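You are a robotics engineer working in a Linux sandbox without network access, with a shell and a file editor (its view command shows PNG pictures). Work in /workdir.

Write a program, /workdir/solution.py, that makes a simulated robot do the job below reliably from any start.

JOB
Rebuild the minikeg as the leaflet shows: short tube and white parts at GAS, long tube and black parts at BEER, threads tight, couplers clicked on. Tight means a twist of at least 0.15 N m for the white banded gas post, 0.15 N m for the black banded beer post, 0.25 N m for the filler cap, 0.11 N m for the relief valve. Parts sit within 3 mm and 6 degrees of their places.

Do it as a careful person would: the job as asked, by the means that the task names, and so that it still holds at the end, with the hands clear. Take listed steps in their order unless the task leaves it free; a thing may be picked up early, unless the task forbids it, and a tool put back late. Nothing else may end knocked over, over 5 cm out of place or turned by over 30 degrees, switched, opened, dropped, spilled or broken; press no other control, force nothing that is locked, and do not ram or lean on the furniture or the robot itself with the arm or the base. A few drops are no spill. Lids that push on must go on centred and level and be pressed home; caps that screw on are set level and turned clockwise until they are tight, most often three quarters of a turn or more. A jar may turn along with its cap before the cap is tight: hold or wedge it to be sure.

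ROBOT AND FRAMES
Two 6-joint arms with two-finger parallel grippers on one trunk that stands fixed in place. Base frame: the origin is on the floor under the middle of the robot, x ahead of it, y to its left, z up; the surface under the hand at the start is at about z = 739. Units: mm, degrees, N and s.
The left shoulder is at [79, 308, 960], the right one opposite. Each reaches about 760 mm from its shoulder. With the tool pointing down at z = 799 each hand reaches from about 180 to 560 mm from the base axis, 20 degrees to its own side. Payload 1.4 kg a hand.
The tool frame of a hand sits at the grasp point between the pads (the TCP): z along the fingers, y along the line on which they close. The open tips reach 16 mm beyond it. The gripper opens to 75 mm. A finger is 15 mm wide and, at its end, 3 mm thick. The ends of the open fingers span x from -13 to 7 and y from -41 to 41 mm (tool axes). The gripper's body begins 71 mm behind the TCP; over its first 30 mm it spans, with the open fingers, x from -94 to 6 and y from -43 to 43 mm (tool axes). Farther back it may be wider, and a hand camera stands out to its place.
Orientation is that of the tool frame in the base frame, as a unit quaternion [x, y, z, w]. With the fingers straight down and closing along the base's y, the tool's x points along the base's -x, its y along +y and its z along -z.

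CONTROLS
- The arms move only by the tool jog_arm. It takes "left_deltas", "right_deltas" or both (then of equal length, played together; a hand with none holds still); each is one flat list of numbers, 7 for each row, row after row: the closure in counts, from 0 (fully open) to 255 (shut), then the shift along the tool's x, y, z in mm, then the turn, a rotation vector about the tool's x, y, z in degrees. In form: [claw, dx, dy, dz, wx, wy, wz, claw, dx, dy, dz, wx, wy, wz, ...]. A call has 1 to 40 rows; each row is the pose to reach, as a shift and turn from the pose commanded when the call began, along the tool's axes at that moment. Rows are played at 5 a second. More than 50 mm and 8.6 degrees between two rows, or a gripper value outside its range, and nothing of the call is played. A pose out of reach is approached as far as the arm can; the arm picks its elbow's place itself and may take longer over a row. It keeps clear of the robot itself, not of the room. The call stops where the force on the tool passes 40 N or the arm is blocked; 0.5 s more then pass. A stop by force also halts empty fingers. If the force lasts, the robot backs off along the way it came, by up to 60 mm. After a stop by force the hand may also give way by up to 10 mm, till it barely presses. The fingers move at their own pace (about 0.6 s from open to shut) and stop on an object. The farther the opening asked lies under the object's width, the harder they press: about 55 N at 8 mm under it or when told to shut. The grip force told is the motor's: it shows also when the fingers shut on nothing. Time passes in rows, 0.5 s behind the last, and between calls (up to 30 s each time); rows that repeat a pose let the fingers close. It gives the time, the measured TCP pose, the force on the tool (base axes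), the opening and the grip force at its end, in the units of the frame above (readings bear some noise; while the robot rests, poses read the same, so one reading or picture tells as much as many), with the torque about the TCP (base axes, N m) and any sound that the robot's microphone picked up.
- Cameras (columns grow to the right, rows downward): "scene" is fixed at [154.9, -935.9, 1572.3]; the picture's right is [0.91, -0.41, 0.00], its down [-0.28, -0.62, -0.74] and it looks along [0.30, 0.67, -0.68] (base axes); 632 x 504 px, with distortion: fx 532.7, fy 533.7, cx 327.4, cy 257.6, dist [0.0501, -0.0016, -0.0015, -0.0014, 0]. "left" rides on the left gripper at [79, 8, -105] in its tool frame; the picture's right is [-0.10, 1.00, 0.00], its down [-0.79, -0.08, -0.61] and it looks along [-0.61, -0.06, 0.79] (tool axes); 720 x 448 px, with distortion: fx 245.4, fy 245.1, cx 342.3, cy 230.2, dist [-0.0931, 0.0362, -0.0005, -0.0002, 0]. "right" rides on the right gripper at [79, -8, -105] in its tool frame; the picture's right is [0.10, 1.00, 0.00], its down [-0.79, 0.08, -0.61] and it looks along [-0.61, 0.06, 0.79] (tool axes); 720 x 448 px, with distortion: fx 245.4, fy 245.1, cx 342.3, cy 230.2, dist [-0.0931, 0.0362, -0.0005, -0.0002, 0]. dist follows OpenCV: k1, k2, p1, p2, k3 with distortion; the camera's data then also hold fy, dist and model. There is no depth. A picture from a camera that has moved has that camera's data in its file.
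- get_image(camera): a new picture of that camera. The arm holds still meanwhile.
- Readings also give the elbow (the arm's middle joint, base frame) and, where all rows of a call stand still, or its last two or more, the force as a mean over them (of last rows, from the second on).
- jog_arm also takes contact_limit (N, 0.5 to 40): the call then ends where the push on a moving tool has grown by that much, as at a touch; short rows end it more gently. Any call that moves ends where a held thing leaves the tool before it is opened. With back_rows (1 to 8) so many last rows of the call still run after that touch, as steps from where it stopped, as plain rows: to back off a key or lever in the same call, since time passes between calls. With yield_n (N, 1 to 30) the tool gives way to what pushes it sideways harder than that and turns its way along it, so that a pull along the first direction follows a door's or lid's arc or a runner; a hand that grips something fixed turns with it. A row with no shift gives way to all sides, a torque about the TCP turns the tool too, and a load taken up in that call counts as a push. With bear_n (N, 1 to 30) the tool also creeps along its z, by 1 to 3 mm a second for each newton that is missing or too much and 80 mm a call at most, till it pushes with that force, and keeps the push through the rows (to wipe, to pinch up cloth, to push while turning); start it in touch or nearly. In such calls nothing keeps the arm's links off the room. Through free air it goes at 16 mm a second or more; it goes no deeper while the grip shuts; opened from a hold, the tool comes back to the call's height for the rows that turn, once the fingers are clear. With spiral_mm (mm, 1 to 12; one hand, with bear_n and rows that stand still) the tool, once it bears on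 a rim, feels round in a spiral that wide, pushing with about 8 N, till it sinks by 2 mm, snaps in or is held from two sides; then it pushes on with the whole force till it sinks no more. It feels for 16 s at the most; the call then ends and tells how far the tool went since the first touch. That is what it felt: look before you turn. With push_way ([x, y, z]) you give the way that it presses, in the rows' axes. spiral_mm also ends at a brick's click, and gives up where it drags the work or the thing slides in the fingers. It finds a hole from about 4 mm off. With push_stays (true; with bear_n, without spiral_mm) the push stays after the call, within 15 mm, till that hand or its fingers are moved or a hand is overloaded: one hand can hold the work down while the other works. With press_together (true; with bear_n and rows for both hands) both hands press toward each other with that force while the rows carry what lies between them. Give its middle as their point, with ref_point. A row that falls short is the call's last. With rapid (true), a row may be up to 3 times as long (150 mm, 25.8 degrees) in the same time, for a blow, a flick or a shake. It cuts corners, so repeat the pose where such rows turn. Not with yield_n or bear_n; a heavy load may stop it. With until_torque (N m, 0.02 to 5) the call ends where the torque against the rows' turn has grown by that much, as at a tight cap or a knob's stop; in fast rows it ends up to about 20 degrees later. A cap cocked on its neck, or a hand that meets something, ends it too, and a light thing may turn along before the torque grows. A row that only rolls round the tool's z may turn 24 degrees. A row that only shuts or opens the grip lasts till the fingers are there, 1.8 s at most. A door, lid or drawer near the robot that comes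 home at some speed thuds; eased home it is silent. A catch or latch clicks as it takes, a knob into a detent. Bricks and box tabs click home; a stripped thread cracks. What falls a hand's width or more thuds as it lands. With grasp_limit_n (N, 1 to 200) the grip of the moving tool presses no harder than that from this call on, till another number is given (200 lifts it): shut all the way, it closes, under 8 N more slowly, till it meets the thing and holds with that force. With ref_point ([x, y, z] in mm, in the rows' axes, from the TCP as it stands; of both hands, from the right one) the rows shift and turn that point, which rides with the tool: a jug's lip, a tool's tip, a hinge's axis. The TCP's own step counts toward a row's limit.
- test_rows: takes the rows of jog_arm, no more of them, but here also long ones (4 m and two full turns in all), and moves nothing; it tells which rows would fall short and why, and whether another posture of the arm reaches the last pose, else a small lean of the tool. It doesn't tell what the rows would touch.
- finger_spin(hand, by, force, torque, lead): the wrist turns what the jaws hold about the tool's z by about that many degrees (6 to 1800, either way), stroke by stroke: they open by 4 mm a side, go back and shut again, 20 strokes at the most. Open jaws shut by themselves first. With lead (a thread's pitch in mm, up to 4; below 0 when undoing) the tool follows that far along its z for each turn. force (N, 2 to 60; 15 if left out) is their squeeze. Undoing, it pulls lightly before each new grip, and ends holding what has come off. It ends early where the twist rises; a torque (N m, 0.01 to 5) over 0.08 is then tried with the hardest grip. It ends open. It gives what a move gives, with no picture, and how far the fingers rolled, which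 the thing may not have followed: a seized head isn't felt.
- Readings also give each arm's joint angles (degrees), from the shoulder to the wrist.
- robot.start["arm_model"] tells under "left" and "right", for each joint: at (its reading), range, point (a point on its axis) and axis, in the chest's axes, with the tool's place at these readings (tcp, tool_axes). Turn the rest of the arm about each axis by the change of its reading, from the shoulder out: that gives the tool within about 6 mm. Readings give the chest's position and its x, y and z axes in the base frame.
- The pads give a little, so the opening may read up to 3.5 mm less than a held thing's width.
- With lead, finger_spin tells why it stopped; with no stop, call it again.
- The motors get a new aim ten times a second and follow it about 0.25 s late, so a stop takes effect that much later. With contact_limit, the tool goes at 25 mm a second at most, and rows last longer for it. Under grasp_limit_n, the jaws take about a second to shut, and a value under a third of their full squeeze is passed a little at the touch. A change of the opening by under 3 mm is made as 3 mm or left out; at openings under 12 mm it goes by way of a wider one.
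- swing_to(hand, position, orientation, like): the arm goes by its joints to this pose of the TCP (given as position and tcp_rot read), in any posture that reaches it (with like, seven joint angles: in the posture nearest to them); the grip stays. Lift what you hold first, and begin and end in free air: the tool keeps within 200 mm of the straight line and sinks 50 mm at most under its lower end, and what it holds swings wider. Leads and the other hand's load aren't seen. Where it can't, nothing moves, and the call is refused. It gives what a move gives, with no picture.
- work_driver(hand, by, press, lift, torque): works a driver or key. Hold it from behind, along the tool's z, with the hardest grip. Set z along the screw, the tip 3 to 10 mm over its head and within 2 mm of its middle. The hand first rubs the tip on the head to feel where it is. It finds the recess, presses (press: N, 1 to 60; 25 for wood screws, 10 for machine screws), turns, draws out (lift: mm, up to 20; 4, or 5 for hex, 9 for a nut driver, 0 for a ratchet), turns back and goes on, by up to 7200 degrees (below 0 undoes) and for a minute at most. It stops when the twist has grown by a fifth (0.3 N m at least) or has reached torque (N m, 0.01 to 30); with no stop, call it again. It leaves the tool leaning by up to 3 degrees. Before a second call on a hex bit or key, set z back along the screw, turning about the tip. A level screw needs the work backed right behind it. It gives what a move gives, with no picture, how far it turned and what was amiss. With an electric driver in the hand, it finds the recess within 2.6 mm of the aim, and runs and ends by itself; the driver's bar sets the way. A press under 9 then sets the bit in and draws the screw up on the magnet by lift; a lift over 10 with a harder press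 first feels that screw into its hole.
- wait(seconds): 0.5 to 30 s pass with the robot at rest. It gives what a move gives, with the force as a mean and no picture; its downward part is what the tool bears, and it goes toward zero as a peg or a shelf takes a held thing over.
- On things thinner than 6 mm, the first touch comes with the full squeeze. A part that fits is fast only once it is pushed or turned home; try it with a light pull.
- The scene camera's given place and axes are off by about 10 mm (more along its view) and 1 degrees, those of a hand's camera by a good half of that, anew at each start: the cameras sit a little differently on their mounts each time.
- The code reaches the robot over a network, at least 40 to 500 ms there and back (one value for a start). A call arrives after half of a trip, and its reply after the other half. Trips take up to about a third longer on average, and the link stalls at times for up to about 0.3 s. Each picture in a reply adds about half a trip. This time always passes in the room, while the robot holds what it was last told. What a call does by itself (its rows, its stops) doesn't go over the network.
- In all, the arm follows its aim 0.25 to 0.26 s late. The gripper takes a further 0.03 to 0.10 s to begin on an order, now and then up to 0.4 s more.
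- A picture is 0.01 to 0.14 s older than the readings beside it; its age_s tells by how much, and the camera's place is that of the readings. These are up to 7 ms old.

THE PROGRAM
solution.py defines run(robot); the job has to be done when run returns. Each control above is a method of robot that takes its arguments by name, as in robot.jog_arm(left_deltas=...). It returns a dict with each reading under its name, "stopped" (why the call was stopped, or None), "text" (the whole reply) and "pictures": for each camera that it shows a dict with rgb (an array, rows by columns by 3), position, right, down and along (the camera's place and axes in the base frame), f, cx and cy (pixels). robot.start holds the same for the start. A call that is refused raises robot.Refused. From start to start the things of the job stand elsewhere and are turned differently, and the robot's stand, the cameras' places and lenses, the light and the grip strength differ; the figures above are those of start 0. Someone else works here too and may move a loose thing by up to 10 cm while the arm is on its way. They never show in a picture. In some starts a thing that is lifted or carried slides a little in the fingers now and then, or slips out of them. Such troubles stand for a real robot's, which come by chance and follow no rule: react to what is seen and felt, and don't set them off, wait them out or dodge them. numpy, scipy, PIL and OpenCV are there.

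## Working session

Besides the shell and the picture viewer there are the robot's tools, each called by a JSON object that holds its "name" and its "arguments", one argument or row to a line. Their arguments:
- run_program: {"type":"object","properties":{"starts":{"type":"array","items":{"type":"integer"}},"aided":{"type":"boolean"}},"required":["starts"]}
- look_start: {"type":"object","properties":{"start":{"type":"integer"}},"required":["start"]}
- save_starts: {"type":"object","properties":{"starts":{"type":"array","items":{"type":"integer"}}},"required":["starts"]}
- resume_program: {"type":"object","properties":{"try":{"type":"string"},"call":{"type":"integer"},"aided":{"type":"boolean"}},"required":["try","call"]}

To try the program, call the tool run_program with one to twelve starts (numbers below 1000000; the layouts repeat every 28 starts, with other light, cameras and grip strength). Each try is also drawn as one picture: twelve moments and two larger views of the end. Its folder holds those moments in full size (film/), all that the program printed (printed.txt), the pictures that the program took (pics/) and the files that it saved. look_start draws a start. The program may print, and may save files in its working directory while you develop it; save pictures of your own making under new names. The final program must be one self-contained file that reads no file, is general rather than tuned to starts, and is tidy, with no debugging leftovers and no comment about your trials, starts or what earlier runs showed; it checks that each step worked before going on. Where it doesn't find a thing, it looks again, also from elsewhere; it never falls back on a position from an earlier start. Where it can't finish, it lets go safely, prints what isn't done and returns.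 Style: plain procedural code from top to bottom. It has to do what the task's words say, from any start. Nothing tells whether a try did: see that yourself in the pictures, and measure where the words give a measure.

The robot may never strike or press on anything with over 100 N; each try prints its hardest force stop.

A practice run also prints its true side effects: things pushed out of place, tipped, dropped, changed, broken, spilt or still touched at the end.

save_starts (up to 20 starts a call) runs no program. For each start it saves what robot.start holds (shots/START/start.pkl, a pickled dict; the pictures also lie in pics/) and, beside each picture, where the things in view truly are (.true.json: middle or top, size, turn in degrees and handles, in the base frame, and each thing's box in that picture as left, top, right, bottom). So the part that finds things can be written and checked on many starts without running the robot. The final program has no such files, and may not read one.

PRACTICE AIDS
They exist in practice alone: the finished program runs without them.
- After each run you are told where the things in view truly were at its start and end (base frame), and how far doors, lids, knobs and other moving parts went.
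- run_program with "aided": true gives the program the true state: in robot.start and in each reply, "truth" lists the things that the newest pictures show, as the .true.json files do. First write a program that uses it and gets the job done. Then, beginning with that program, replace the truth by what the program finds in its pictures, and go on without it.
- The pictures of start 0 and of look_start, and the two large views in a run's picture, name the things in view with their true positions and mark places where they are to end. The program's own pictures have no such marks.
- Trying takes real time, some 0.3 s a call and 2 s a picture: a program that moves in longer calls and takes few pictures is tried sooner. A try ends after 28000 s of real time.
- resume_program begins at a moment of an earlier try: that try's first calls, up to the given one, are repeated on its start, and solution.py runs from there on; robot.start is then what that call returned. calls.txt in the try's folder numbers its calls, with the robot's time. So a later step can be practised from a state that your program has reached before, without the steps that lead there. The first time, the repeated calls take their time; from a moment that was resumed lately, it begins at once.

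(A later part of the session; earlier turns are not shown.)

```bash
cd /workdir && ls src dev && wc -l src/*.py && ls runs/071_start409 && head -30 runs/071_start409/calls.txt
```

```text
dev:
ba.py
c1.py
c2.py
c3.py
c4.py
cl.py
d1.py
d10.py
d11.py
d12.py
d2.py
d3.py
d4.py
d5.py
d6.py
d7.py
d8.py
d9.py
e1.py
e10.py
e2.py
e3.py
e4.py
e5.py
e6.py
e7.py
e8.py
e9.py
ed.py
f1.py
f2.py
final.py
fitk.py
fr.py
h0.py
h1.py
h2.py
h3.py
h4.py
h5.py
h6.py
harness.py
in1.py
k1.py
k2.py
kk.py
km.py
ld.py
lib0.py
lw.py
m1.py
m10.py
m11.py
m2.py
m20.py
m3.py
m4.py
m5.py
m6.py
m7.py
m8.py
m9.py
mk.sh
mont.py
n.sh
n1.py
off.py
p1.py
p2.py
p3.py
p4.py
p5.py
plot.py
q.py
q1.py
q10.py
q11.py
q12.py
q13.py
q14.py
q2.py
q20.py
q3.py
q4.py
q5.py
q6.py
q7.py
q8.py
q9.py
r1.py
r2.py
rm1.py
s1.py
s2.py
s3.py
sheet.py
st.py
sv.py
t.sh
t1.py
v1.py
v2.py
v3.py
v4.py
v5.py
v6.py
vf.py
w1.py
w2.py
ws.py
z1.py

src:
10_geometry.py
20_hand.py
30_edges.py
35_parts.py
40_keg.py
50_motion.py
60_survey.py
65_find.py
68_close.py
70_pick.py
80_place.py
90_job.py
   161 src/10_geometry.py
   124 src/20_hand.py
   146 src/30_edges.py
   120 src/35_parts.py
   138 src/40_keg.py
   335 src/50_motion.py
   154 src/60_survey.py
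   345 src/65_find.py
    72 src/68_close.py
   396 src/70_pick.py
   350 src/80_place.py
   137 src/90_job.py
  2478 total
calls.txt
film
film.png
pics
printed.txt
solution.py
1 0.1 s get_image
2 0.2 s get_image
3 0.2 s get_image
4 3.0 s jog_arm
5 6.2 s jog_arm
6 6.2 s get_image
7 9.1 s jog_arm
8 9.2 s get_image
9 11.2 s jog_arm
10 11.3 s get_image
11 13.6 s jog_arm
12 13.7 s get_image
13 16.2 s jog_arm
14 16.4 s get_image
15 18.2 s jog_arm
16 18.2 s get_image
17 21.2 s jog_arm
18 21.2 s get_image
19 24.7 s jog_arm
20 27.9 s jog_arm
21 27.9 s get_image
22 30.8 s jog_arm
23 30.8 s get_image
24 33.6 s jog_arm
25 33.6 s get_image
26 36.0 s jog_arm
27 36.1 s get_image
28 38.1 s jog_arm
29 38.2 s get_image
30 41.2 s jog_arm
```

```bash
cd /workdir && grep -n "^def \|^class \|^# ---" solution.py
```

```text
23:# ---------------------------------------------------------------- geometry
25:def unit(v):
30:def norm(v):
34:def cos_sin(degrees):
38:def rx(degrees):
43:def ry(degrees):
48:def rz(degrees):
53:def pose(R=np.eye(3), p=(0, 0, 0)):
59:def shift(p):
63:def inverse(T):
67:def apply(T, points):
71:def from_step(step):
76:def to_step(T):
80:def heading(v):
84:def angle(a, b):
88:def wrap(degrees):
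92:def turn_onto(a, b):
97:def turned_about(spot, degrees, T):
101:def corners(xs, ys, zs):
105:# ---------------------------------------------------------------- kinematics
116:def chain(hand, q):
130:def forward(hand, q):
134:def within_limits(q, margin):
138:def solve(hand, T):
155:def gravity_torque(hand, q):
163:# ---------------------------------------------------------------- the hands and where they truly are
179:def bent(hand, q, error):
184:def trim(hand, *numbers):
191:def trimmed(hand, q, step):
196:def true_joints(hand, q, error):
200:def tool_at(hand, q, error=None):
205:def joints_for(hand, T, margin=6.0):
220:def mount(hand, error=None):
224:def finger_piece(first, last, side):
237:def hand_hulls(tool, gap, margin):
241:def finger_outline(hand, gap):
254:def make_view(name, picture, joints, gaps):
263:def place_view(view, margin=1.0):
276:def read_joints(hand, readings):
287:# ---------------------------------------------------------------- fitting outlines to pictures
289:def project(lens, camera, points):
300:def pixels(view, points):
304:def rays(view, uv):
311:def in_frame(view, uv, border=4):
316:def sample(image, uv, how=cv2.INTER_LINEAR):
320:def behind_cylinder(points, eye, radius, low, high):
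331:def behind_hull(points, eye, planes, margin):
339:def visible(view, points):
352:def circle(radius, centre=(0, 0, 0), contrast=0, spacing=2.5):
358:def line(a, b, contrast=0, spacing=2.5):
364:def moved_rows(T, rows):
368:def find_edges(view, outline, T, moves, offsets):
391:def fit_outline(views, outline, T, moves, reaches, tries=1500):
433:# ---------------------------------------------------------------- the parts' shapes
438:def tube_profile(length):
442:def post_profile(colour):
447:def coupler_profile(colour):
474:def kind_of(name):
478:def length_of(kind):
482:def radius_of(kind):
486:def middle_of(kind, T):
490:def bounds(kind, T):
494:def skin(kind, spacing):
512:def balls_of(kind, T):
517:def self_hidden(kind, points, eye):
527:def part_outline(kind):
554:# ---------------------------------------------------------------- the keg, and calibration against it
564:def fitted_at(place):
568:def keg_cylinders(T):
581:def keg_outline(eye):
597:def fit_keg(view, T, spread, reaches, screens=()):
604:def top_view(view, image, xs, ys, z):
611:def ring_mean(image, inner, outer):
617:def search_keg(view, lid):
639:def keg_seen(fit):
643:def note_keg(view, fit):
650:def note_fingers(view):
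664:def calibrate():
692:# ---------------------------------------------------------------- keeping clear of things
694:class Trouble(Exception):
712:def surface_points(piece, spacing):
724:def tool(hand):
728:def gap(hand):
732:def fits_jaws(hand, width):
736:def bench_z():
740:def from_edge(points):
746:def arm_balls(hand, q):
753:def hand_points(T, opening):
757:def distance_to(obstacle, points):
764:def surroundings(hand, ignore=(), other_arm=True):
775:def arm_shapes(hand, q):
783:def clearance(hand, q, things, opening, load=None):
804:def plan_way(hand, goal):
843:# ---------------------------------------------------------------- moving
853:def take_readings(readings):
865:def call(control, **arguments):
873:def look(name):
880:def lose_aim(hand):
885:def send(hand, aims, **options):
909:def follow(hand, path, free=True, **options):
925:def eased(count):
932:def travel(hand, goal):
949:def travel_to_any(hand, goals):
959:def straight(hand, A, B, speed=60.0, margin=2.0):
966:def glide(hand, T, speed=60.0, **options):
975:def settle(hand, point, target, tolerance=0.5, tries=8, vertical=0.3):
992:def relax(hand):
998:def set_jaws(hand, opening, **options):
1003:def aimed(yaw, tilt=0.0, lean=0.0):
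1008:def unfold(hand):
1016:def park(hand):
1026:# ---------------------------------------------------------------- looking round
1031:def viewpoints(hand, target, distances, count, tilts=(-25, 45), space=30, aside=25, more_things=()):
1045:def imagined(hand, q):
1051:def views_from(hand, postures):
1063:def find_keg(views):
1078:def sight_keg(view):
1091:def calibrate_hand(hand):
1109:def relocate_keg():
1128:def sight_worth(view, points, uv):
1135:def coverage(view, points):
1139:def sweep(hand, views):
1158:def look_round(robot):
1179:# ---------------------------------------------------------------- telling things from the bench
1199:def shades(rgb):
1204:def learn_tints(hand, views):
1212:def smoothed(small, weight, width, otherwise):
1217:def bell(image, row):
1222:def judge_colours(view):
1240:def bench_view(view):
1252:def screen_off(view, hulls, cylinders=()):
1258:def box_hull(T, half, margin):
1262:def screen_off_box(views, T, half):
1268:def screen_off_part(views, kind, T):
1275:def layer(views, z, image_of, measure):
1287:def edge_ways(flat, shown):
1295:def search_pattern(maps, points, weights_at, yaws):
1307:def fit_box(views, guesses, half):
1323:def best_views(views, points, count):
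1329:def find_room(views):
1348:def find_furniture(views):
1369:# ---------------------------------------------------------------- finding the parts
1371:def likely_places(views, z, inner, outer):
1382:def colour_scores(view, kind, poses, offsets=np.zeros((1, 3))):
1395:def match_colours(views, kind, T):
1408:def band_darkness(view, T):
1419:def right_colour(view, kind, T):
1427:def appraise(view, kind, T):
1437:def both_ways(kind, T):
1443:def has_room(kind, T):
1452:def guesses_for(views, kind, tilt, places):
1471:def find_parts(views, names):
1496:def look_closely(spot):
1504:def survey(names, views):
1522:# ---------------------------------------------------------------- measuring a part from close by
1531:def edge_odds(view, centre, reach):
1548:def pose_scores(view, kind, T, poses):
1570:def search_part(views, kind, T, spread, pivot=None):
1589:def likeliest(fits):
1593:# ---------------------------------------------------------------- picking up
1603:def put_down_on_map(name, kind, T):
1610:def take_off_map(name):
1615:def upright(T):
1619:def plain(T):
1624:def grips_on(kind, T, slant, skew=0, roll=0, edge=0, along=0, narrower=0):
1652:def backed(T, distance=RISE):
1657:def back_off(hand):
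1666:def descent(kind, T):
1672:def blind_at(hand, T):
1679:def handiest(hand, poses, name, opening, bound=np.inf, goal=None, margin=6.0):
1702:def holds_at(goal, grip, step=15):
1708:def ways_to_take(name, T, styles):
1720:def best_move(name, ways, goal):
1732:def plan_move(name, start, goal):
1742:def any_ways_to_take(name):
1756:def resting(kind, place, yaw, tilt):
1764:def free_spots(name):
1772:def plan_detour(name, goal):
1790:def fit_part(views, kind, T, spread, reaches, axes=np.eye(3)):
1802:def move_to(hand, T):
1809:def sight_part(hand, name, miss):
1826:def moved_along(plan, start, T):
1838:def pick_up(name, plan):
1865:def let_go(hand):
1872:def hold_for(hand, goal):
1881:def set_down(hand, goal):
1892:def put_away(hand):
1904:def move_aside(name):
1910:def plan_drag(name):
1937:def drag_out(name):
1953:def neighbours(name, reach):
1960:def fetch(name, goal):
1982:# ---------------------------------------------------------------- lining up over the keg
1984:def on_keg(place, height):
1988:def held_pose(hand):
1992:def cylinders_of(kind, T):
1997:def anchored(view, screens=()):
2008:def look_with_both(screens):
2014:def sharpness(view, rows, way):
2023:def watch(hand, kind, T, depth, postures=()):
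2047:def measure_held(hand):
2064:def holding_at(hand, goal):
2070:def line_up(hand, place, wary):
2095:def lower(hand, place, height, speed=15.0, square=False):
2102:def feel_round(hand, place, height):
2109:def entered(hand, place):
2115:def insert(hand, place):
2139:def inspect(kind, place, heights, looks=4):
2160:def lid_only(view):
2167:def search_lid(views, kind):
2183:def find_on_lid(name):
2194:# ---------------------------------------------------------------- making fast
2200:def widest_stroke(kind, T):
2219:def reach_for(hand, T, width):
2226:def straighten(kind, place, lean):
2239:def level_ring(lean):
2253:def screw_down(kind, T, twist, begun):
2294:def press_home(kind, T, by_spout):
2317:# ---------------------------------------------------------------- the job
2326:def clear_hands():
2343:def locate(name, remaining):
2359:def is_in_place(name, looks=7):
2377:def set_in_place(name, remaining):
2393:def make_fast(name, attempt):
2408:def with_retries(count, action):
2420:def fit_next(remaining, attempt):
2425:def rebuild(remaining):
2432:def run(robot):
```

```bash
cd /workdir && sed -n 1593,1982p solution.py
```

```text
# ---------------------------------------------------------------- picking up

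# Where a part is held: height on the part, how far the fingertips reach below that, the width there, the squeeze in N.
GRIPS = {"short tube": (51, 7, 14, 35), "long tube": (129, 7, 14, 40), "poppet": (19, 4.5, 11, 25), "gas post": (14, 9, 25.5, 55),
         "beer post": (14, 9, 25.5, 55), "ring": (6.5, 3.5, 6, 12), "cap": (15, 8, 53.6, 55), "valve": (20, 8, 20.4, 45),
         "gas coupler": (25, 9, 26, 55), "beer coupler": (25, 9, 26, 55)}
RISE, SLACK, FINGERTIPS = 45.0, 14.0, np.array([-3, 0, 15.0])
parts = {}


def put_down_on_map(name, kind, T):
    """Notes where a part rests; a standing tube is given a wider berth, since its flange catches on things."""
    middle, (radius, half_length) = bounds(kind, T)
    parts[name] = dict(kind=kind, pose=T)
    obstacles[name] = (middle, (radius + 6 * ("tube" in kind and upright(T)), half_length))


def take_off_map(name):
    parts.pop(name, None)
    obstacles.pop(name, None)


def upright(T):
    return bool(abs(T[2, 2]) > 0.7)


def plain(T):
    """The same place for a round part, with its y axis level."""
    return pose(rz(heading(T[:3, 2])) @ ry(angle(T[:3, 2], Z)), T[:3, 3])


def grips_on(kind, T, slant, skew=0, roll=0, edge=0, along=0, narrower=0):
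    """Ways to hold a part that rests at T, with the tool at this slant to its axis; a lying part at no slant is taken by its ends.

    With a skew the closing jaws turn a lying part by that much. Roll is added to the turns round the part's axis, edge moves
    the part toward the pads' front edges, along moves the pads along the part, and narrower is taken off the jaws' opening.
    """
    height, depth, width, _ = GRIPS[kind]
    attitudes = [aimed(0, slant)]
    if "tube" in kind and not upright(T):
        height, width = length_of(kind) - (17 if slant < 0 else 24), 7.6
    if abs(slant) < 30 and not upright(T):
        height, width, attitudes, along = length_of(kind) / 2, length_of(kind), [rx(90), rx(-90)], 0
    spot, opening = apply(T, Z * (height + along)), min(75, width + SLACK + abs(skew) / 3 - abs(narrower))
    floor = keg["pose"][2, 3] if spot[2] > keg["pose"][2, 3] and norm((spot - keg["pose"][:3, 3])[:2]) < KEG_RADIUS + 15 else bench_z()
    cost = abs(slant) / 25 * upright(T) + 5 * (len(attitudes) - 1) + (skew / 15) ** 2 + (abs(edge) + abs(along) + abs(narrower)) / 4
    for turn, attitude, wall in itertools.product(range(0, 360, 15), attitudes, (-24, 24) if kind == "ring" else [0]):
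        part = turned_about(spot, skew, plain(T)) @ pose(rz(turn + roll))
        R = part[:3, :3] @ attitude
        reach = min(depth, spot[2] - floor - 1.5 - abs(R[2, 1]) * (opening / 2 + 3))
        if R[2, 2] < -0.4 and abs(R[2, 1]) < (0.3 if reach > 3.5 else 0.1):
            down = -unit(R[2] * [1, 0, 1])
            aside = 7.5 * np.clip(down[0] / 0.7, -1, 1)
            pad = np.array([aside + edge - 3.3, 0, 16.3]) - (max(reach, 3.5) - (7.5 - abs(aside)) * abs(down[0])) * down
            pad[2] -= max(abs(slant) - 35, 0) / 5 if "tube" in kind and upright(T) else 0
            place = pose(R, spot + wall * part[:3, 1] - R @ pad)
            yield dict(tool=place, grip=inverse(place) @ part, pad=pad, width=width, opening=opening, cost=cost)


def backed(T, distance=RISE):
    """Where the tool comes from: along its fingers near the bench, from above elsewhere."""
    return T @ shift(-Z * distance) if T[2, 3] < bench_z() + 90 else shift(Z * distance) @ T


def back_off(hand):
    """Draws the hand back from its work, leaning it a little if the arm can't go straight."""
    T = tool(hand)
    for lean in np.linspace(0, 12, 300):
        goal = backed(T) @ from_step(RANDOM.normal(0, lean, 6) * [0.3, 0.3, 1, 1, 1, 1])
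        if straight(hand, T, goal):
            return glide(hand, goal)


def descent(kind, T):
    """How far a tool at T, which holds the part at the mouth of its place, can lead it down."""
    way = HEIGHTS[kind]["mouth"] - HEIGHTS[kind]["led"]
    return min(way, hand_points(T, 0)[:, 2].min() - keg["pose"][2, 3] - STUB_HEIGHT - 5) if "tube" in kind else way


def blind_at(hand, T):
    """Whether the platform hides the fingertips' goal from the hand's camera on the way to T."""
    platform, planes, margin = box_hull(*PLATFORM, 8.0)
    eyes = [(inverse(platform) @ backed(T, distance) @ mount(hand))[:3, 3] for distance in (25, RISE)]
    return behind_hull(np.array(eyes), apply(inverse(platform) @ T, Z * 16), planes, margin).any()


def handiest(hand, poses, name, opening, bound=np.inf, goal=None, margin=6.0):
    """Of these tool poses the one that suits best for work and for the way there: its awkwardness and its index."""
    heights, reachable, best = HEIGHTS[kind_of(name)], [], (bound, None)
    fitting = goal is not None and goal[2, 3] > keg["pose"][2, 3]
    for index, T in enumerate(poses):
        if joints_for(hand, T, margin) is None:
            continue
        lifts = (min(0, 5 - descent(kind_of(name), T)), heights["top"] - heights["mouth"] + 30) if fitting else ()
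        postures = [joints_for(hand, place, margin) for place in [T, backed(T, RISE / 2), backed(T)] + [shift(Z * lift) @ T for lift in lifts]]
        over_bench = hand_points(T, opening)[HAND_POINTS[:, 2] < -30, 2].min() - bench_z()
        if over_bench > 6 and all(q is not None for q in postures):
            slack = np.minimum(np.min(postures, 0) - JOINT_MIN, JOINT_MAX - np.max(postures, 0))
            reachable.append((15 / over_bench + (8 / slack).sum() + 4 * abs(T[2, 1]), index, postures))
    things = surroundings(hand, ("bench", name), False) if reachable else []
    for strain, index, postures in sorted(reachable):
        if strain + 0.3 < best[0]:
            space = min(clearance(hand, q, things, opening) for q in postures)
            cost = strain + (12 / space if space > 2 else 12 - 3 * space) + 6 * (goal is None and blind_at(hand, poses[index]))
            if space > -10 and cost < best[0]:
                best = (cost, index)
    return best


def holds_at(goal, grip, step=15):
    """Tool poses that hold a part at the goal."""
    poses = [plain(goal) @ pose(rz(turn)) @ inverse(grip) for turn in range(0, 360, step)]
    return [T for T in poses if T[2, 2] < 0.2 and abs(T[2, 1]) < 0.2]


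def ways_to_take(name, T, styles):
    """For each hand and style of grip, the handiest way to take the part from T; the best come first."""
    ways = []
    for style in styles:
        holds = list(grips_on(parts[name]["kind"], T, *style))
        for hand in HANDS if holds else ():
            cost, index = handiest(hand, [hold["tool"] for hold in holds], name, holds[0]["opening"])
            if index is not None:
                ways.append(dict(holds[index], cost=cost + holds[index]["cost"], hand=hand, style=style))
    return sorted(ways, key=lambda way: way["cost"])


def best_move(name, ways, goal):
    """Of these ways to take a part the best for bringing it to the goal; the cost is infinite if none will do."""
    best = dict(cost=np.inf)
    for way in ways:
        cost = way["cost"] + angle(way["grip"][:3, 2], -Z) / 25 * upright(goal)
        if cost + 1.5 < best["cost"]:
            putting, index = handiest(way["hand"], holds_at(goal, way["grip"]), name, way["opening"], best["cost"] - cost, goal)
            if index is not None:
                best = dict(way, cost=cost + putting, goal=goal)
    return best


def plan_move(name, start, goal):
    """The best hand and grip to take a part from start to its place on the keg; a grip that brings the camera down to the lid comes last."""
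    if upright(start):
        ways = ways_to_take(name, start, zip((0, 15, -15, 30, -30, 40, -42, 50, -50, 58, 65)))
    else:
        ways = ways_to_take(name, start, itertools.product((-42, -48, -55, -62), (0, 12, -12)))
        ways += [dict(way, cost=way["cost"] + 7) for way in ways_to_take(name, start, zip((58, 64, 70)))]
    return best_move(name, ways, goal)


def any_ways_to_take(name):
    """Ways to take a part however it may then sit in the hand, bred from random ones."""
    T, ways = parts[name]["pose"], []
    limits = np.array([70, 0, 8, 3, 0, 6] if T[2, 2] > 0.7 else [140, 40, 8, 5, 6, 8])
    for generation in range(12):
        styles = RANDOM.uniform(-1, 1, (120, 6)) * limits * [1, *[min(1, (generation + 1) / 3)] * 5]
        for k, way in enumerate(ways[:8] * 10):
            styles[k] = np.clip(way["style"] + RANDOM.normal(0, [5, 4, 3, 1.5, 2, 2]), -limits, limits)
        ways = sorted(ways + ways_to_take(name, T, styles), key=lambda way: way["cost"])[:12]
        if ways and ways[0]["cost"] < 6 + generation:
            break
    return [way for way in ways if way["cost"] < 28]


def resting(kind, place, yaw, tilt):
    """The pose of a part that rests on the bench with its middle over the place."""
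    T = pose(rz(yaw) @ ry(tilt), (place[0], place[1], 0)) @ shift(-Z * length_of(kind) / 2)
    c, s = cos_sin(tilt)
    T[2, 3] = bench_z() - (PROFILES[kind][:, 0] * c - PROFILES[kind][:, 1] * s).min()
    return T


def free_spots(name):
    """Places on the bench where there is room to put the part."""
    spots = corners(range(240, 560, 10), range(-420, 420, 10), [bench_z() + 10])
    spots = spots[from_edge(spots) > 130]
    space = np.min([distance_to(thing, spots) for thing in surroundings("left", ("bench", name), False)], axis=0)
    return spots[space > min(85, np.percentile(space, 90))]


def plan_detour(name, goal):
    """A move to a free place on the bench from which the part can be taken to the goal; its cost is that of the move from there."""
    kind, ways, spots = parts[name]["kind"], any_ways_to_take(name), free_spots(name)
    tilt = STANCES[kind][1 if kind == "cap" and parts[name]["pose"][2, 2] < 0.7 else 0]
    least, best = np.inf, dict(cost=np.inf)
    for attempt in range(240 if ways else 0):
        spot = spots[RANDOM.integers(len(spots))]
        yaw = heading(ARM_BASE[HANDS[attempt % 2]] - spot) + RANDOM.uniform(-90, 90)
        first = best_move(name, ways, resting(kind, spot, yaw, tilt))
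        if first["cost"] + 11 < least:
            second = min(plan_move(name, first["goal"], goal)["cost"], 40 + abs(spot[1]) / 40)
            if first["cost"] + 2 * second < least:
                least, best = first["cost"] + 2 * second, dict(first, cost=second)
        if least - ways[0]["cost"] < 14 + attempt / 4:
            break
    return best


def fit_part(views, kind, T, spread, reaches, axes=np.eye(3)):
    """Fits a part's pose; spread gives its freedom along the axes in mm and round them in degrees."""
    centre = shift(Z * length_of(kind) / 2)
    outline = part_outline(kind)

    def centred(eye):
        return outline(apply(centre, eye)) - np.r_[centre[:3, 3], np.zeros(4)]
    moves = np.diag(spread) @ np.kron(np.eye(2), axes.T @ T[:3, :3]) * [1, 1, 1, 1, 1, 0]
    fit = fit_outline(views, centred, T @ centre, moves, reaches)
    return dict(fit, pose=fit["pose"] @ inverse(centre))


def move_to(hand, T):
    q = joints_for(hand, T, 3)
    if q is None:
        raise Trouble("out of reach for the %s arm" % hand)
    travel(hand, q)


def sight_part(hand, name, miss):
    """Corrects the part's place on the map, which may be off by about this many mm, by a look from close by."""
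    kind, T, view = parts[name]["kind"], parts[name]["pose"], look(hand)
    view["hulls"] += [box_hull(*obstacles[thing], 0.0) for thing in ("platform", "block", "rack")]
    spread = [miss, miss, 1, 1, 1, 0] if upright(T) else [miss, miss, 1, 0, 4 if "post" in kind else 1, 50 * miss / length_of(kind)]
    pivot = pose(rz(heading(T[:3, 2])), middle_of(kind, T))
    found, score = likeliest(search_part([view], kind, T, spread, pivot) for _ in range(3))
    middle = middle_of(kind, found)
    if score < SEEN * (1 + norm(middle - pivot[:3, 3]) / 4):
        if visible(view, apply(T, SKINS[kind][:, :3])).mean() < 0.3:
            return
        take_off_map(name)
        raise Trouble("the %s isn't where it was" % name)
    sight, lift = unit(middle - view["camera"][:3, 3]), middle[2] - pivot[2, 3]
    put_down_on_map(name, kind, shift(-sight * lift * sight[2] / (sight[2] ** 2 + 0.15)) @ found)


def moved_along(plan, start, T):
    """The planned hold for a part that turns out to rest at T rather than at start."""
    spot = apply(plan["tool"], plan["pad"])
    step = apply(T @ inverse(start), spot) - spot
    yaw = 0 if upright(T) else wrap(heading(T[:3, 2]) - heading(start[:3, 2]))
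    if norm(step) > 14 or abs(yaw) > 20:
        raise Trouble("the part doesn't lie as it seemed to")
    step[2] = max(step[2], -(spot[2] - bench_z()) / 25)
    turn = shift(step) @ turned_about(spot, yaw, np.eye(4))
    return dict(plan, tool=turn @ plan["tool"], grip=inverse(turn @ plan["tool"]) @ T @ inverse(start) @ plan["tool"] @ plan["grip"])


def pick_up(name, plan):
    hand, kind, start = plan["hand"], parts[name]["kind"], parts[name]["pose"]
    park(OTHER[hand])
    q, things = joints_for(hand, backed(plan["tool"]), 0), surroundings(hand)
    roomy = itertools.takewhile(lambda opening: clearance(hand, q, things, opening) > 8, np.linspace(plan["opening"], 75, 10))
    set_jaws(hand, max(roomy, default=plan["opening"]))
    move_to(hand, backed(plan["tool"]))
    sight_part(hand, name, 4.5)
    set_jaws(hand, plan["opening"])
    glide(hand, backed(moved_along(plan, start, parts[name]["pose"])["tool"], 25))
    sight_part(hand, name, 2.0)
    held = dict(moved_along(plan, start, parts[name]["pose"]), name=name, kind=kind)
    glide(hand, held["tool"], 25)
    miss = settle(hand, held["pad"], apply(held["tool"], held["pad"]), 1.0, 6, 0.7)
    if miss > 3.5:
        glide(hand, backed(held["tool"]))
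        raise Trouble("the fingers don't get to the %s" % name)
    set_jaws(hand, 0, grasp_limit_n=GRIPS[kind][3])
    slip = inverse(tool(hand)) @ held["tool"]
    arms[hand]["held"] = dict(held, grip=shift(-Y * apply(slip, held["pad"])) @ slip @ held["grip"])
    take_off_map(name)
    if not fits_jaws(hand, held["width"]):
        let_go(hand)
        raise Trouble("the fingers missed the %s" % name)
    glide(hand, backed(held["tool"]), 50)


def let_go(hand):
    width, arms[hand]["held"] = max(arms[hand]["held"]["width"], gap(hand)), None
    relax(hand)
    set_jaws(hand, width + SLACK)
    back_off(hand)


def hold_for(hand, goal):
    held = arms[hand]["held"]
    poses = holds_at(goal, held["grip"], 5)
    index = handiest(hand, poses, held["name"], held["width"] + SLACK, 24, goal, 3.2)[1]
    if index is None:
        raise Trouble("the %s can't be brought to its place in this grip" % held["name"])
    return poses[index]


def set_down(hand, goal):
    held = arms[hand]["held"]
    T = hold_for(hand, goal)
    move_to(hand, backed(T))
    glide(hand, shift(Z * 6) @ T, 40)
    if (tool(hand) - T)[2, 3] < 9:
        glide(hand, shift(-Z * 1.5) @ T, 15, free=False)
    put_down_on_map(held["name"], held["kind"], goal)
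    let_go(hand)


def put_away(hand):
    """Lays or stands the held part on a free place of the bench, away from where it is now."""
    held = arms[hand]["held"]
    spots = sorted(RANDOM.permutation(free_spots(held["name"]))[:60], key=lambda spot: norm((spot - tool(hand)[:3, 3])[:2]) < 150)
    stances = STANCES[held["kind"]]
    for (tilt, bound), spot in itertools.product([(tilt, 8) for tilt in stances] + [(tilt, 16) for tilt in stances + (0, 50)], spots):
        goal = resting(held["kind"], spot, RANDOM.uniform(0, 360), tilt)
        if handiest(hand, holds_at(goal, held["grip"]), held["name"], held["width"] + SLACK, bound)[1] is not None:
            return set_down(hand, goal)
    raise Trouble("no place to put the %s" % held["name"])


def move_aside(name):
    for way in any_ways_to_take(name)[:1]:
        pick_up(name, way)
        put_away(way["hand"])


def plan_drag(name):
    """The best stroke, bred from random ones, that draws the part out of a narrow place with the shut fingertips hooked over its top."""
    kind, part = parts[name]["kind"], parts[name]["pose"]
    skin, things = apply(part, FINE_SKINS[kind][:, :3]), {hand: surroundings(hand, (name,), False) for hand in HANDS}

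    def stroke(hand, style):
        """The style holds the first attitude, its change on the way, and how far from its middle and past its top the part is touched."""
        aside, past = np.clip(style[6] / 100, -0.4, 0.4), min(abs(style[7]) / 5, 9)
        top = skin[norm(skin - apply(part, Z * length_of(kind) * (0.5 + aside)) - 20 * Z).argmin()]
        first, last, poses, space = aimed(*style[:3]), aimed(*style[:3] + style[3:6]), [], 2.0
        way = -unit(first[:, 2] * [1, 1, 0])
        for R, out, up in ((last, 35, 15), (first, -past, 2), (first, -past, -7), (last, 35, -9)):
            T = pose(R, top + way * out - R @ FINGERTIPS)
            T[2, 3] += max(top[2] + up, bench_z() + 2) - hand_points(T, 0)[HAND_POINTS[:, 2] > 10, 2].min()
            q = joints_for(hand, T, 3)
            if q is None:
                return dict(worth=-np.inf, space=-np.inf, hand=hand, style=style)
            poses, space = poses + [T], min(space, clearance(hand, q, things[hand], 0) + 3 * (up < 0))
        worth = space + 1.5 * past + 3 * way[0] - 5 * abs(aside) - norm(style[3:6]) / 20
        return dict(worth=worth, space=space, hand=hand, style=style, poses=poses, top=top)
    tribes = [[stroke(hand, RANDOM.uniform(-1, 1, 8) * [180, 80, 80, 10, 10, 10, 40, 40]) for _ in range(600)] for hand in HANDS * 2]
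    for width in np.geomspace(15, 1, 40):
        tribes = [sorted(ways, key=lambda way: -way["worth"])[:5] for ways in tribes]
        tribes = [ways + [stroke(way["hand"], RANDOM.normal(way["style"], width)) for way in ways * 8] for ways in tribes]
    return max(sum(tribes, []), key=lambda way: way["worth"])


def drag_out(name):
    plan = plan_drag(name)
    if plan["space"] > -6:
        hand, start = plan["hand"], parts[name]["pose"]
        park(OTHER[hand])
        set_jaws(hand, 0)
        move_to(hand, plan["poses"][0])
        sight_part(hand, name, 3.0)
        step = (apply(parts[name]["pose"] @ inverse(start), plan["top"]) - plan["top"]) * [1, 1, 0]
        away, over, down, out = shift(step) @ plan["poses"]
        glide(hand, over, 20)
        settle(hand, FINGERTIPS, apply(over, FINGERTIPS), 1.5, 3, 0.7)
        for T in (down, out, away):
            glide(hand, T, 20, free=False)


def neighbours(name, reach):
    """The loose parts within this reach of the part, the nearest first."""
    spot = obstacles[name][0][None, :3, 3]
    distances = sorted((distance_to(obstacles[other], spot)[0], other) for other in parts if other != name)
    return [other for distance, other in distances if distance < reach]


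def fetch(name, goal):
    """Takes the part in a grip that suits the goal, laying it or what is in the way elsewhere first if need be; gives the hand."""
    in_the_way = neighbours(name, 150)
    for _ in range(6):
        plan = plan_move(name, parts[name]["pose"], goal)
        detour = plan_detour(name, goal) if plan["cost"] > 12 else plan
        if detour["cost"] < plan["cost"] - 3:
            pick_up(name, detour)
            set_down(detour["hand"], detour["goal"])
        elif plan["cost"] < np.inf:
            pick_up(name, plan)
            return plan["hand"]
        elif in_the_way:
            move_aside(in_the_way.pop(0))
        else:
            break
    if distance_to(PLATFORM, obstacles[name][0][None, :3, 3])[0] < 70:
        drag_out(name)
    take_off_map(name)
    raise Trouble("no way to take the %s" % name)


# ---------------------------------------------------------------- lining up over the keg
```

```bash
cd /workdir && sed -n 1982,2446p solution.py
```

```text
# ---------------------------------------------------------------- lining up over the keg

def on_keg(place, height):
    return keg["pose"] @ shift(place + Z * height)


def held_pose(hand):
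    return tool(hand) @ arms[hand]["held"]["grip"]


def cylinders_of(kind, T):
    rows = PROFILES[kind]
    return [(T, max(a[1], b[1]), a[0], b[0]) for a, b in zip(rows, rows[1:]) if b[0] > a[0]]


def anchored(view, screens=()):
    """The view with its hand put where the keg in the picture says it is, if the keg shows well there."""
    fit = fit_keg(view, keg["pose"], [1.5, 1.5, 1.5, 0.3, 0.3, 0.5], (6, 2, 1.5), screens)
    if fit["match"] < 0.6:
        fit = max(fit, fit_keg(view, keg["pose"], [3, 3, 3, 0.5, 0.5, 1], (16, 6, 2, 1.5), screens), key=lambda fit: fit["match"])
    good, step = fit["match"] > 0.5 and fit["points"] > 50, to_step(inverse(keg["pose"]) @ fit["pose"])
    keg["doubted"] |= bool(fit["points"] > 110 and (fit["match"] < 0.42 or norm(step[:2]) > 5 or abs(step[5]) > 2))
    camera = keg["pose"] @ inverse(fit["pose"]) @ view["camera"] if good else view["camera"]
    return dict(view, anchored=good, camera=camera, tool=camera @ inverse(mount(view["name"])))


def look_with_both(screens):
    views = [anchored(look(hand), screens) for hand in HANDS]
    hulls = [hand_hulls(view["tool"], gap(view["name"]), 0.5) for view in views]
    return [dict(view, hulls=own[:-2] + other) for view, own, other in zip(views, hulls, hulls[::-1])]


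def sharpness(view, rows, way):
    """How well the visible ones of these outline rows tell a shift along the way."""
    seen = visible(view, rows[:, :3])
    rows = rows[seen]
    uv = pixels(view, rows[:, :3])
    along, moved = unit(pixels(view, rows[:, :3] + rows[:, 3:6]) - uv), pixels(view, rows[:, :3] + way) - uv
    return 0.01 + np.tanh(np.abs(along[:, 0] * moved[:, 1] - along[:, 1] * moved[:, 0]) / 2).sum() * seen.mean()


def watch(hand, kind, T, depth, postures=()):
    """Takes the hand to where its camera best tells the place of a part over the keg along the direction depth.

    It stays clear of the postures that the other arm is going to take.
    """
    target = apply(T, Z * 8) if T[2, 3] > keg["pose"][2, 3] - 5 else apply(T, Z * length_of(kind))
    outline, marks = part_outline(kind), apply(T, SKINS[kind][np.isin(SKINS[kind][:, 7], list(HUES)), :3])

    def blur(q):
        view = imagined(hand, q)
        eye = view["camera"][:3, 3]
        rows = outline(apply(inverse(T), eye))
        rows = rows[rows[:, 2] < 50 + target[2] - T[2, 3]]
        coloured = visible(view, marks).mean() if len(marks) else 0
        lid = moved_rows(keg["pose"], keg_outline(apply(inverse(keg["pose"]), eye))[::3])
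        flat = max(0.0, 0.35 - unit(eye - target)[2])
        return (1 + 6 * flat) * (1 / sharpness(view, moved_rows(T, rows), depth) / (1 + 2 * coloured) + 0.5 / sharpness(view, lid, depth))
    things = [shape for q in postures if q is not None for shape in arm_shapes(OTHER[hand], q)]
    choices = viewpoints(hand, target, (90, 260), 120, (-10, 65), 16, 45, things)
    if len(choices) < 20:
        choices += viewpoints(hand, target, (200, 450), 120, (-25, 85), 16, 45, things)
    travel_to_any(hand, sorted(choices, key=blur))


def measure_held(hand):
    """Finds with both cameras how the part sits in the hand, where it may have slid or swung; tells whether it was made out."""
    held, T = arms[hand]["held"], tool(hand)
    kind = held["kind"]
    views = look_with_both(cylinders_of(kind, held_pose(hand)))
    seen_tool = views[HANDS.index(hand)]["tool"]
    guess, pivot = seen_tool @ held.get("seen grip", held["grip"]), seen_tool @ shift(held["pad"])
    found, score = likeliest(search_part(views, kind, guess, [2, 0.5, 2, 0.8, 3, 0.8], pivot) for _ in range(3))
    if score < 4 * SEEN:
        swung = likeliest(search_part(views, kind, guess, [4, 1, 4, 1.5, 12, 1.5], pivot) for _ in range(3))
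        found, score = swung if swung[1] > max(score, SEEN) + 2 * SEEN else (found, score)
    seen = score > SEEN and any(view["anchored"] for view in views)
    if seen:
        held.update({"grip": inverse(T) @ found, "seen grip": inverse(seen_tool) @ found})
    return seen


def holding_at(hand, goal):
    """The tool pose nearest to the present one that has the held part at the goal."""
    part = held_pose(hand)
    return pose(turn_onto(part[:3, 2], goal[:3, 2]) @ part[:3, :3], goal[:3, 3]) @ inverse(arms[hand]["held"]["grip"])


def line_up(hand, place, wary):
    """Brings the held part's lower end to just over the mouth that it has to enter; tells whether the cameras confirm that.

    When wary, it gives up at any sign that the keg has moved.
    """
    held = arms[hand]["held"]
    top, mouth, led = [HEIGHTS[held["kind"]][key] for key in ("top", "mouth", "led")]
    T = hold_for(hand, on_keg(place, mouth))
    park(OTHER[hand])
    move_to(hand, shift(Z * (top - mouth + 30)) @ T)
    glide(hand, shift(Z * (top - mouth + 14)) @ T)
    depth = unit(((tool(hand) @ mount(hand))[:3, 3] - held_pose(hand)[:3, 3]) * [1, 1, 0.4])
    set_jaws(OTHER[hand], 75)
    watch(OTHER[hand], held["kind"], held_pose(hand), depth, [joints_for(hand, shift(Z * (led - mouth + up)) @ T, 0) for up in (0, RISE)])
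    if not measure_held(hand) or wary and keg["doubted"]:
        return False
    for height in sorted({top, mouth}, reverse=True):
        goal = on_keg(place, height + 3)
        glide(hand, holding_at(hand, goal), 30)
        settle(hand, held["grip"][:3, 3], goal[:3, 3], 0.8)
    if not measure_held(hand):
        return False
    return settle(hand, held["grip"][:3, 3], goal[:3, 3], 0.4) < 2


def lower(hand, place, height, speed=15.0, square=False):
    """Leads the held part down to this height, setting it upright on the way if asked to; gives the miss."""
    goal = on_keg(place, height)
    glide(hand, holding_at(hand, goal) if square else shift(goal[:3, 3] - held_pose(hand)[:3, 3]) @ tool(hand), speed, free=False)
    return norm((held_pose(hand) - goal)[:3, 3])


def feel_round(hand, place, height):
    """Leads the held part round in a spiral while it bears lightly on the rim."""
    T = holding_at(hand, on_keg(place, height))
    path = [joints_for(hand, shift(rz(1440 * share) @ X * 3 * np.sin(np.pi * share ** 3) ** 0.5) @ T, 0) for share in np.linspace(0, 0.999, 48)]
    follow(hand, [q for q in path if q is not None] or [arms[hand]["q"]], free=False)


def entered(hand, place):
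    seen, end = measure_held(hand), apply(inverse(on_keg(place, 0)), held_pose(hand)[:3, 3])
    heights = HEIGHTS[arms[hand]["held"]["kind"]]
    return seen and end[2] < heights["safe"] and norm(end[:2]) < (3.5 if end[2] < heights["mouth"] - 2.5 else 2)


def insert(hand, place):
    """Sets the held part into its place and lets go once the cameras show it to have entered."""
    kind = arms[hand]["held"]["kind"]
    heights = HEIGHTS[kind]
    entry = max(heights["led"], heights["mouth"] - 9.5)
    for attempt in range(5):
        relocate_keg()
        if line_up(hand, place, attempt < 1):
            led = heights["mouth"] - descent(kind, holding_at(hand, on_keg(place, heights["mouth"])))
            lower(hand, place, entry)
            inside = entered(hand, place)
            if not inside:
                feel_round(hand, place, entry)
                inside = entered(hand, place)
            if inside and (held_pose(hand) - on_keg(place, max(led, heights["rest"])))[2, 3] > 2:
                inside = lower(hand, place, led, 30, square="tube" in kind) < 14
            if inside:
                keg["loose"] = cylinders_of(kind, shift(place + Z * (heights["rest"] + 2)))
                return let_go(hand)
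        glide(hand, shift(Z * (on_keg(place, heights["top"] + 20) - held_pose(hand))[2, 3]) @ tool(hand), 30)
    keg["doubted"] = True
    raise Trouble("the %s doesn't go into its place" % kind)


def inspect(kind, place, heights, looks=4):
    """The pose of a part that sits on the keg at about one of these heights, most likely the first, or None if no look shows it there."""
    mouth = HEIGHTS[kind]["mouth"]
    for attempt in range(looks):
        if attempt:
            relocate_keg()
            park(HANDS[attempt % 2])
            watch(OTHER[HANDS[attempt % 2]], kind, on_keg(place, heights[0]), Z)
        expected = on_keg(place, heights[0])
        others = [(T, radius, low, high) for T, radius, low, high in keg_cylinders(keg["pose"]) if high <= mouth or norm((T - expected)[:2, 3]) > 5]
        views = [dict(view, cylinders=others) for view in look_with_both(cylinders_of(kind, expected)) if view["anchored"]]
        fits = [search_part(views, kind, on_keg(place, height), [0.6, 0.6, 1.5, 2, 2, 0]) for height in heights if views]
        found, score = likeliest(fits)
        if views and "tube" not in kind and (score < 8 * SEEN or angle(found[:3, 2], Z) > 8 or (found - expected)[2, 3] > 6):
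            fits += [search_part(views, kind, on_keg(place, mouth - 6), [1.5, 1.5, 2, 12, 12, 0], on_keg(place, mouth)) for _ in range(4)]
        found, score = likeliest(fits[:1] + [(T, score - 2 * SEEN) for T, score in fits[1:]])
        if score > 4 * SEEN:
            return found
    return None


def lid_only(view):
    """The view with all beyond the lid painted in the lid's colour."""
    rim = pixels(view, apply(keg["pose"], circle(KEG_RADIUS)[:, :3]))
    inside = cv2.fillPoly(np.zeros(view["rgb"].shape[:2]), [np.int32(rim)], 1) > 0
    return dict(view, rgb=np.where(inside[..., None], view["rgb"], np.uint8(np.median(view["rgb"][inside], axis=0))))


def search_lid(views, kind):
    """The likeliest pose for a part that has fallen onto the lid, and its score."""
    centre, steps = keg["pose"][:3, 3], np.arange(-KEG_RADIUS, KEG_RADIUS, 2.0)
    moves = np.array([shift(offset) for offset in corners(steps, steps, [0]) if norm(offset) < KEG_RADIUS - 3])
    judged, guesses = [dict(edge_odds(view, centre, KEG_RADIUS + 25), cylinders=[], hulls=[]) for view in views], []
    for tilt in STANCES[kind]:
        for yaw in range(0, 360, 10 if tilt % 180 else 360):
            T = shift(Z * LID_HEIGHT) @ resting(kind, centre, yaw, tilt)
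            scores = sum(pose_scores(view, kind, T, moves @ T) for view in judged)
            free = (k for k in np.argsort(-scores)[:200] if has_room(kind, moves[k] @ T))
            guesses += [(moves[k] @ T, scores[k]) for k in itertools.islice(free, 1)]
    fits = [search_part(views, kind, T, [2, 2, 2, 0, 12, 6], pose(rz(heading(T[:3, 2])), middle_of(kind, T)))
            for T, _ in sorted(guesses, key=lambda guess: -guess[1])[:10]]
    return likeliest(fit for fit in fits if has_room(kind, fit[0]))


def find_on_lid(name):
    """Puts the part on the map if it lies on the keg."""
    views = []
    for hand in HANDS:
        park(OTHER[hand])
        views += [lid_only(anchored(view)) for view in views_from(hand, viewpoints(hand, keg["pose"][:3, 3], (170, 230), 3, (-25, 20)))]
    T, score = search_lid(views, kind_of(name))
    if score > 2 * SEEN * len(views):
        put_down_on_map(name, kind_of(name), T)


# ---------------------------------------------------------------- making fast

# Each thread has three turns; for this many degrees it is turned briskly, and slowly from there on.
FREE_TURN = 1040


def widest_stroke(kind, T):
    """The hand and the tool poses for the longest clockwise stroke on a part that stands at T."""
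    best = (-np.inf, None, None)
    for hand, slant in itertools.product(HANDS, (10, 20, 30, 40, 50, 60)):
        things = surroundings(hand, ("loose",), False)
        poses = [hold["tool"] for hold in grips_on(kind, T, slant)][::-1]
        joints = [joints_for(hand, place, 7) for place in poses]
        free = [q is not None and joints_for(hand, shift(Z * RISE) @ place) is not None and clearance(hand, q, things, GRIPS[kind][2] + 14) > 3
                for q, place in zip(joints, poses)]
        for usable, run in itertools.groupby(zip(free * 2, poses * 2), key=lambda entry: entry[0]):
            stroke = [place for _, place in run]
            worth = len(stroke) - slant / 5 - 12 / len(stroke)
            if usable and worth > best[0]:
                best = (worth, hand, stroke)
    if best[1] is None:
        raise Trouble("no room to turn the %s" % kind)
    return best[1:]


def reach_for(hand, T, width):
    park(OTHER[hand])
    set_jaws(hand, width + SLACK)
    move_to(hand, shift(Z * RISE) @ T)
    glide(hand, T)


def straighten(kind, place, lean):
    """Squares a part that leans this way in its place by closing the jaws on it, and pushes it down lightly."""
    hand, stroke = widest_stroke(kind, on_keg(place, HEIGHTS[kind]["rest"] + 4))
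    T, width = max(stroke, key=lambda T: abs(T[:3, 1] @ lean)), GRIPS[kind][2]
    reach_for(hand, T, width + 24)
    settle(hand, np.zeros(3), T[:3, 3], 0.8, 4)
    set_jaws(hand, 0, grasp_limit_n=20)
    glide(hand, shift(-Z * 7) @ T, 8, free=False)
    relax(hand)
    set_jaws(hand, width + SLACK)
    back_off(hand)


def level_ring(lean):
    """Frees a ring that hangs on the neck's rim, leaning this way: the jaws open inside it and then press on it from above."""
    mouth = on_keg(NECK, NECK_HEIGHT + 1.5)[:3, 3]
    hand, stroke = widest_stroke("valve", shift(mouth))
    T = max(stroke, key=lambda T: abs(T[:3, 1] @ lean))
    T = shift(mouth - apply(T, FINGERTIPS)) @ T
    T[2, 3] += mouth[2] - hand_points(T, 0)[:, 2].min()
    reach_for(hand, T, 0)
    for lift, opening in ((0, 41), (0, 32), (14, 45), (-4, 45)):
        glide(hand, shift(Z * lift) @ T, 15, free=lift > 0)
        set_jaws(hand, opening)
    back_off(hand)


def screw_down(kind, T, twist, begun):
    """Turns the part on, from as many degrees as begun, till it resists with well over this twist; tells whether it came to that.

    In its first strokes a post is also worked up and down, since it may stand on its poppet.
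    """
    hand, stroke = widest_stroke(kind, T)
    height, _, width, _ = GRIPS[kind]
    spot, span = apply(T, Z * height), 15 * (len(stroke) - 1)

    def path(first, last, step, dip=0.0):
        shares = eased(abs(last - first) / step)
        lifts = dip * np.interp(shares, [0, 0.1, 0.3, 0.4, 0.55, 0.75, 0.9, 1], [0, 0.25, -1, -1, 0.25, -1, -1, -0.4])
        return [joints_for(hand, shift(Z * lift) @ turned_about(spot, -first - (last - first) * share, stroke[0]), 0)
                for share, lift in zip(shares, lifts)]
    reach_for(hand, stroke[0], width)
    turned, resisted, tight = begun, False, False
    for _ in range(8 + 2500 // max(span, 15)):
        settle(hand, apply(inverse(stroke[0]), spot), spot, 1.0, 2)
        set_jaws(hand, 0, grasp_limit_n=200)
        if abs(gap(hand) - width) > 4:
            raise Trouble("the fingers miss the %s" % kind)
        done = 0
        while (resisted or turned > FREE_TURN + 30) and done < 30 and not tight:
            reply = follow(hand, path(done, done + 5, 12), free=False)
            done, tight = done + 5, reply[hand + "_torque"][2] > 1.4 * twist + 0.11
        if not tight:
            free = np.clip(FREE_TURN - turned, done, span)
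            dip = 8.0 if "post" in kind and turned - begun + span < FREE_TURN - 360 else 0.0
            rows = path(done, free, 8, dip) * bool(free > done) + path(free, span, 3, dip) * bool(free < span)
            reply = follow(hand, rows, free=False, until_torque=twist + 0.05)
            resisted = bool(reply["stopped"])
        done = (heading(stroke[0][:3, 1]) - heading(tool(hand)[:3, 1]) + 20) % 360 - 20
        turned += done
        set_jaws(hand, width + SLACK)
        if tight:
            break
        follow(hand, path(done, 0, 20), rapid=True)
    back_off(hand)
    return tight


def press_home(kind, T, by_spout):
    """Grips the coupler by its body or its spout and presses ever harder till it snaps on; tells whether it did."""
    hand, stroke = widest_stroke(kind, T)
    place = shift(Z * 24 * by_spout) @ stroke[len(stroke) // 2]
    reach_for(hand, place, GRIPS[kind][2])
    settle(hand, np.zeros(3), place[:3, 3], 0.8, 4)
    set_jaws(hand, 0, grasp_limit_n=200)
    start, (_, points, axes) = tool(hand), chain(hand, true_joints(hand, arms[hand]["q"], errors[hand]))
    lead_per_newton = np.cross(axes, T[:3, 3] - points) @ -Z / 1000 / STIFFNESS
    aims, snapped = [arms[hand]["aim"]], False
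    for push in range(4, 44, 4):
        aims.append(np.clip(aims[0] + push * lead_per_newton, JOINT_MIN + 1, JOINT_MAX - 1))
        reply = send(hand, aims[-1:] * 2)
        snapped = "snap" in str(reply.get("heard"))
        if snapped or reply["stopped"] or reply[hand + "_force"][2] > 33 or norm((tool(hand) - start)[:3, 3]) > 12:
            break
    if not reply["stopped"]:
        send(hand, aims[::-1] + aims[:1])
    set_jaws(hand, GRIPS[kind][2] + SLACK)
    back_off(hand)
    return snapped


# ---------------------------------------------------------------- the job

# The parts in the leaflet's order, each with its place on the lid.
PLACES = {"short tube": GAS, "long tube": BEER, "gas poppet": GAS, "beer poppet": BEER, "gas post": GAS, "beer post": BEER,
          "ring": NECK, "cap": NECK, "valve": NECK, "gas coupler": GAS, "beer coupler": BEER}
# The twist in N m at which each thread is tight.
TWISTS = {"gas post": 0.15, "beer post": 0.15, "cap": 0.25, "valve": 0.11}


def clear_hands():
    """Gets both hands empty and out of the way."""
    for hand in HANDS:
        arms[hand]["held"] = dict(arms[hand]["held"], width=gap(hand)) if arms[hand]["held"] and gap(hand) > 2.5 else None
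        relax(hand)
    for hand in sorted(HANDS, key=lambda hand: arms[hand]["held"] is not None):
        if not arms[hand]["held"] and robot_link["readings"][hand + "_grip_force"] > 3:
            set_jaws(hand, gap(hand) + SLACK)
        way_back = [arms[hand]["q"]] + (straight(hand, tool(hand), backed(tool(hand))) or [])
        spaces = [clearance(hand, q, surroundings(hand), gap(hand)) for q in way_back]
        if spaces[0] < 20 and min(spaces) > min(spaces[0] - 3, 4):
            back_off(hand)
        if arms[hand]["held"]:
            put_away(hand)
        park(hand)


def locate(name, remaining):
    """Sees to it that the part is on the map; for a poppet, it first lays aside what it may be inside of."""
    relocate_keg()
    if name not in parts:
        find_on_lid(name)
    keg["loose"] = []
    if name not in parts:
        survey(remaining, [])
    for cover in (name.replace("poppet", "post"), "ring") if "poppet" in name else ():
        if cover in (neighbours(name, 8) if name in parts else parts):
            move_aside(cover)
            survey(remaining, [])
    if name not in parts:
        raise Trouble("the %s isn't to be seen" % name)


def is_in_place(name, looks=7):
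    """Whether the cameras show the part in its place; one that leans there is straightened first."""
    kind, place = kind_of(name), PLACES[name]
    rest, mouth = HEIGHTS[kind]["rest"], HEIGHTS[kind]["mouth"]
    T = inspect(kind, place, [rest, mouth], looks)
    for _ in range(0 if "tube" in kind or kind == "poppet" else 3):
        if T is not None and angle(T[:3, 2], Z) > 10:
            if kind == "ring":
                level_ring(T[:3, 2])
            else:
                straighten(kind, place, T[:3, 2])
            T = inspect(kind, place, [rest, mouth])
    if T is not None and T[2, 3] > on_keg(place, mouth - 2.5)[2, 3]:
        put_down_on_map(name, kind, T)
        raise Trouble("the %s sits too high" % name)
    return T is not None


def set_in_place(name, remaining):
    """Brings a part to its place on the keg, a post only once its poppet is seen to be there; tells whether it had to be brought."""
    kind, place, poppet = kind_of(name), PLACES[name], name.replace("post", "poppet")
    sunk = "tube" in kind
    if name not in parts and not sunk and is_in_place(name):
        return False
    locate(name, remaining)
    if "post" in kind and norm((parts[name]["pose"] - on_keg(place, 0))[:2, 3]) > 15:
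        set_in_place(poppet, [poppet] + remaining)
        locate(name, remaining)
    insert(fetch(name, on_keg(place, HEIGHTS[kind]["mouth"])), place)
    if not is_in_place(name, 1 if sunk else 3) and not sunk:
        raise Trouble("the %s hasn't stayed in its place" % name)
    return True


def make_fast(name, attempt):
    """Screws or clicks on a part that rests in its place."""
    kind, place = kind_of(name), PLACES[name]
    rest, seat = HEIGHTS[kind]["rest"], HEIGHTS[kind]["seat"]
    keg["doubted"] |= attempt > 0
    relocate_keg()
    if kind in TWISTS and not screw_down(kind, on_keg(place, rest), TWISTS[kind], FREE_TURN * attempt):
        raise Trouble("the %s doesn't get tight" % name)
    if "coupler" in kind and not press_home(kind, on_keg(place, rest), attempt % 2):
        raise Trouble("the %s doesn't click" % name)
    T = inspect(kind, place, [seat, rest]) if kind in TWISTS else None
    if T is not None and T[2, 3] > on_keg(place, seat + 3)[2, 3]:
        raise Trouble("the %s isn't all the way down" % name)


def with_retries(count, action):
    for attempt in range(count):
        try:
            if attempt:
                clear_hands()
            return action(attempt)
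        except Exception as trouble:
            print("Setback:", trouble)
            if attempt == count - 1:
                raise


def fit_next(remaining, attempt):
    anew = set_in_place(remaining[0], remaining)
    make_fast(remaining[0], 0 if anew else attempt)


def rebuild(remaining):
    while remaining:
        with_retries(9, lambda attempt: fit_next(remaining, attempt))
        name = remaining.pop(0)
        keg.update(fitted=keg["fitted"] + [(kind_of(name), PLACES[name], HEIGHTS[kind_of(name)]["seat"])], loose=[])


def run(robot):
    remaining = list(PLACES)
    try:
        views = look_round(robot)
        with_retries(3, lambda attempt: survey(remaining, views))
        views.clear()
        rebuild(remaining)
    except Exception as trouble:
        print("Giving up:", trouble)
    try:
        clear_hands()
    except Trouble as trouble:
        print("The hands aren't parked:", trouble)
    print("Not done: " + ", ".join(remaining) if remaining else "The keg is rebuilt.")
```

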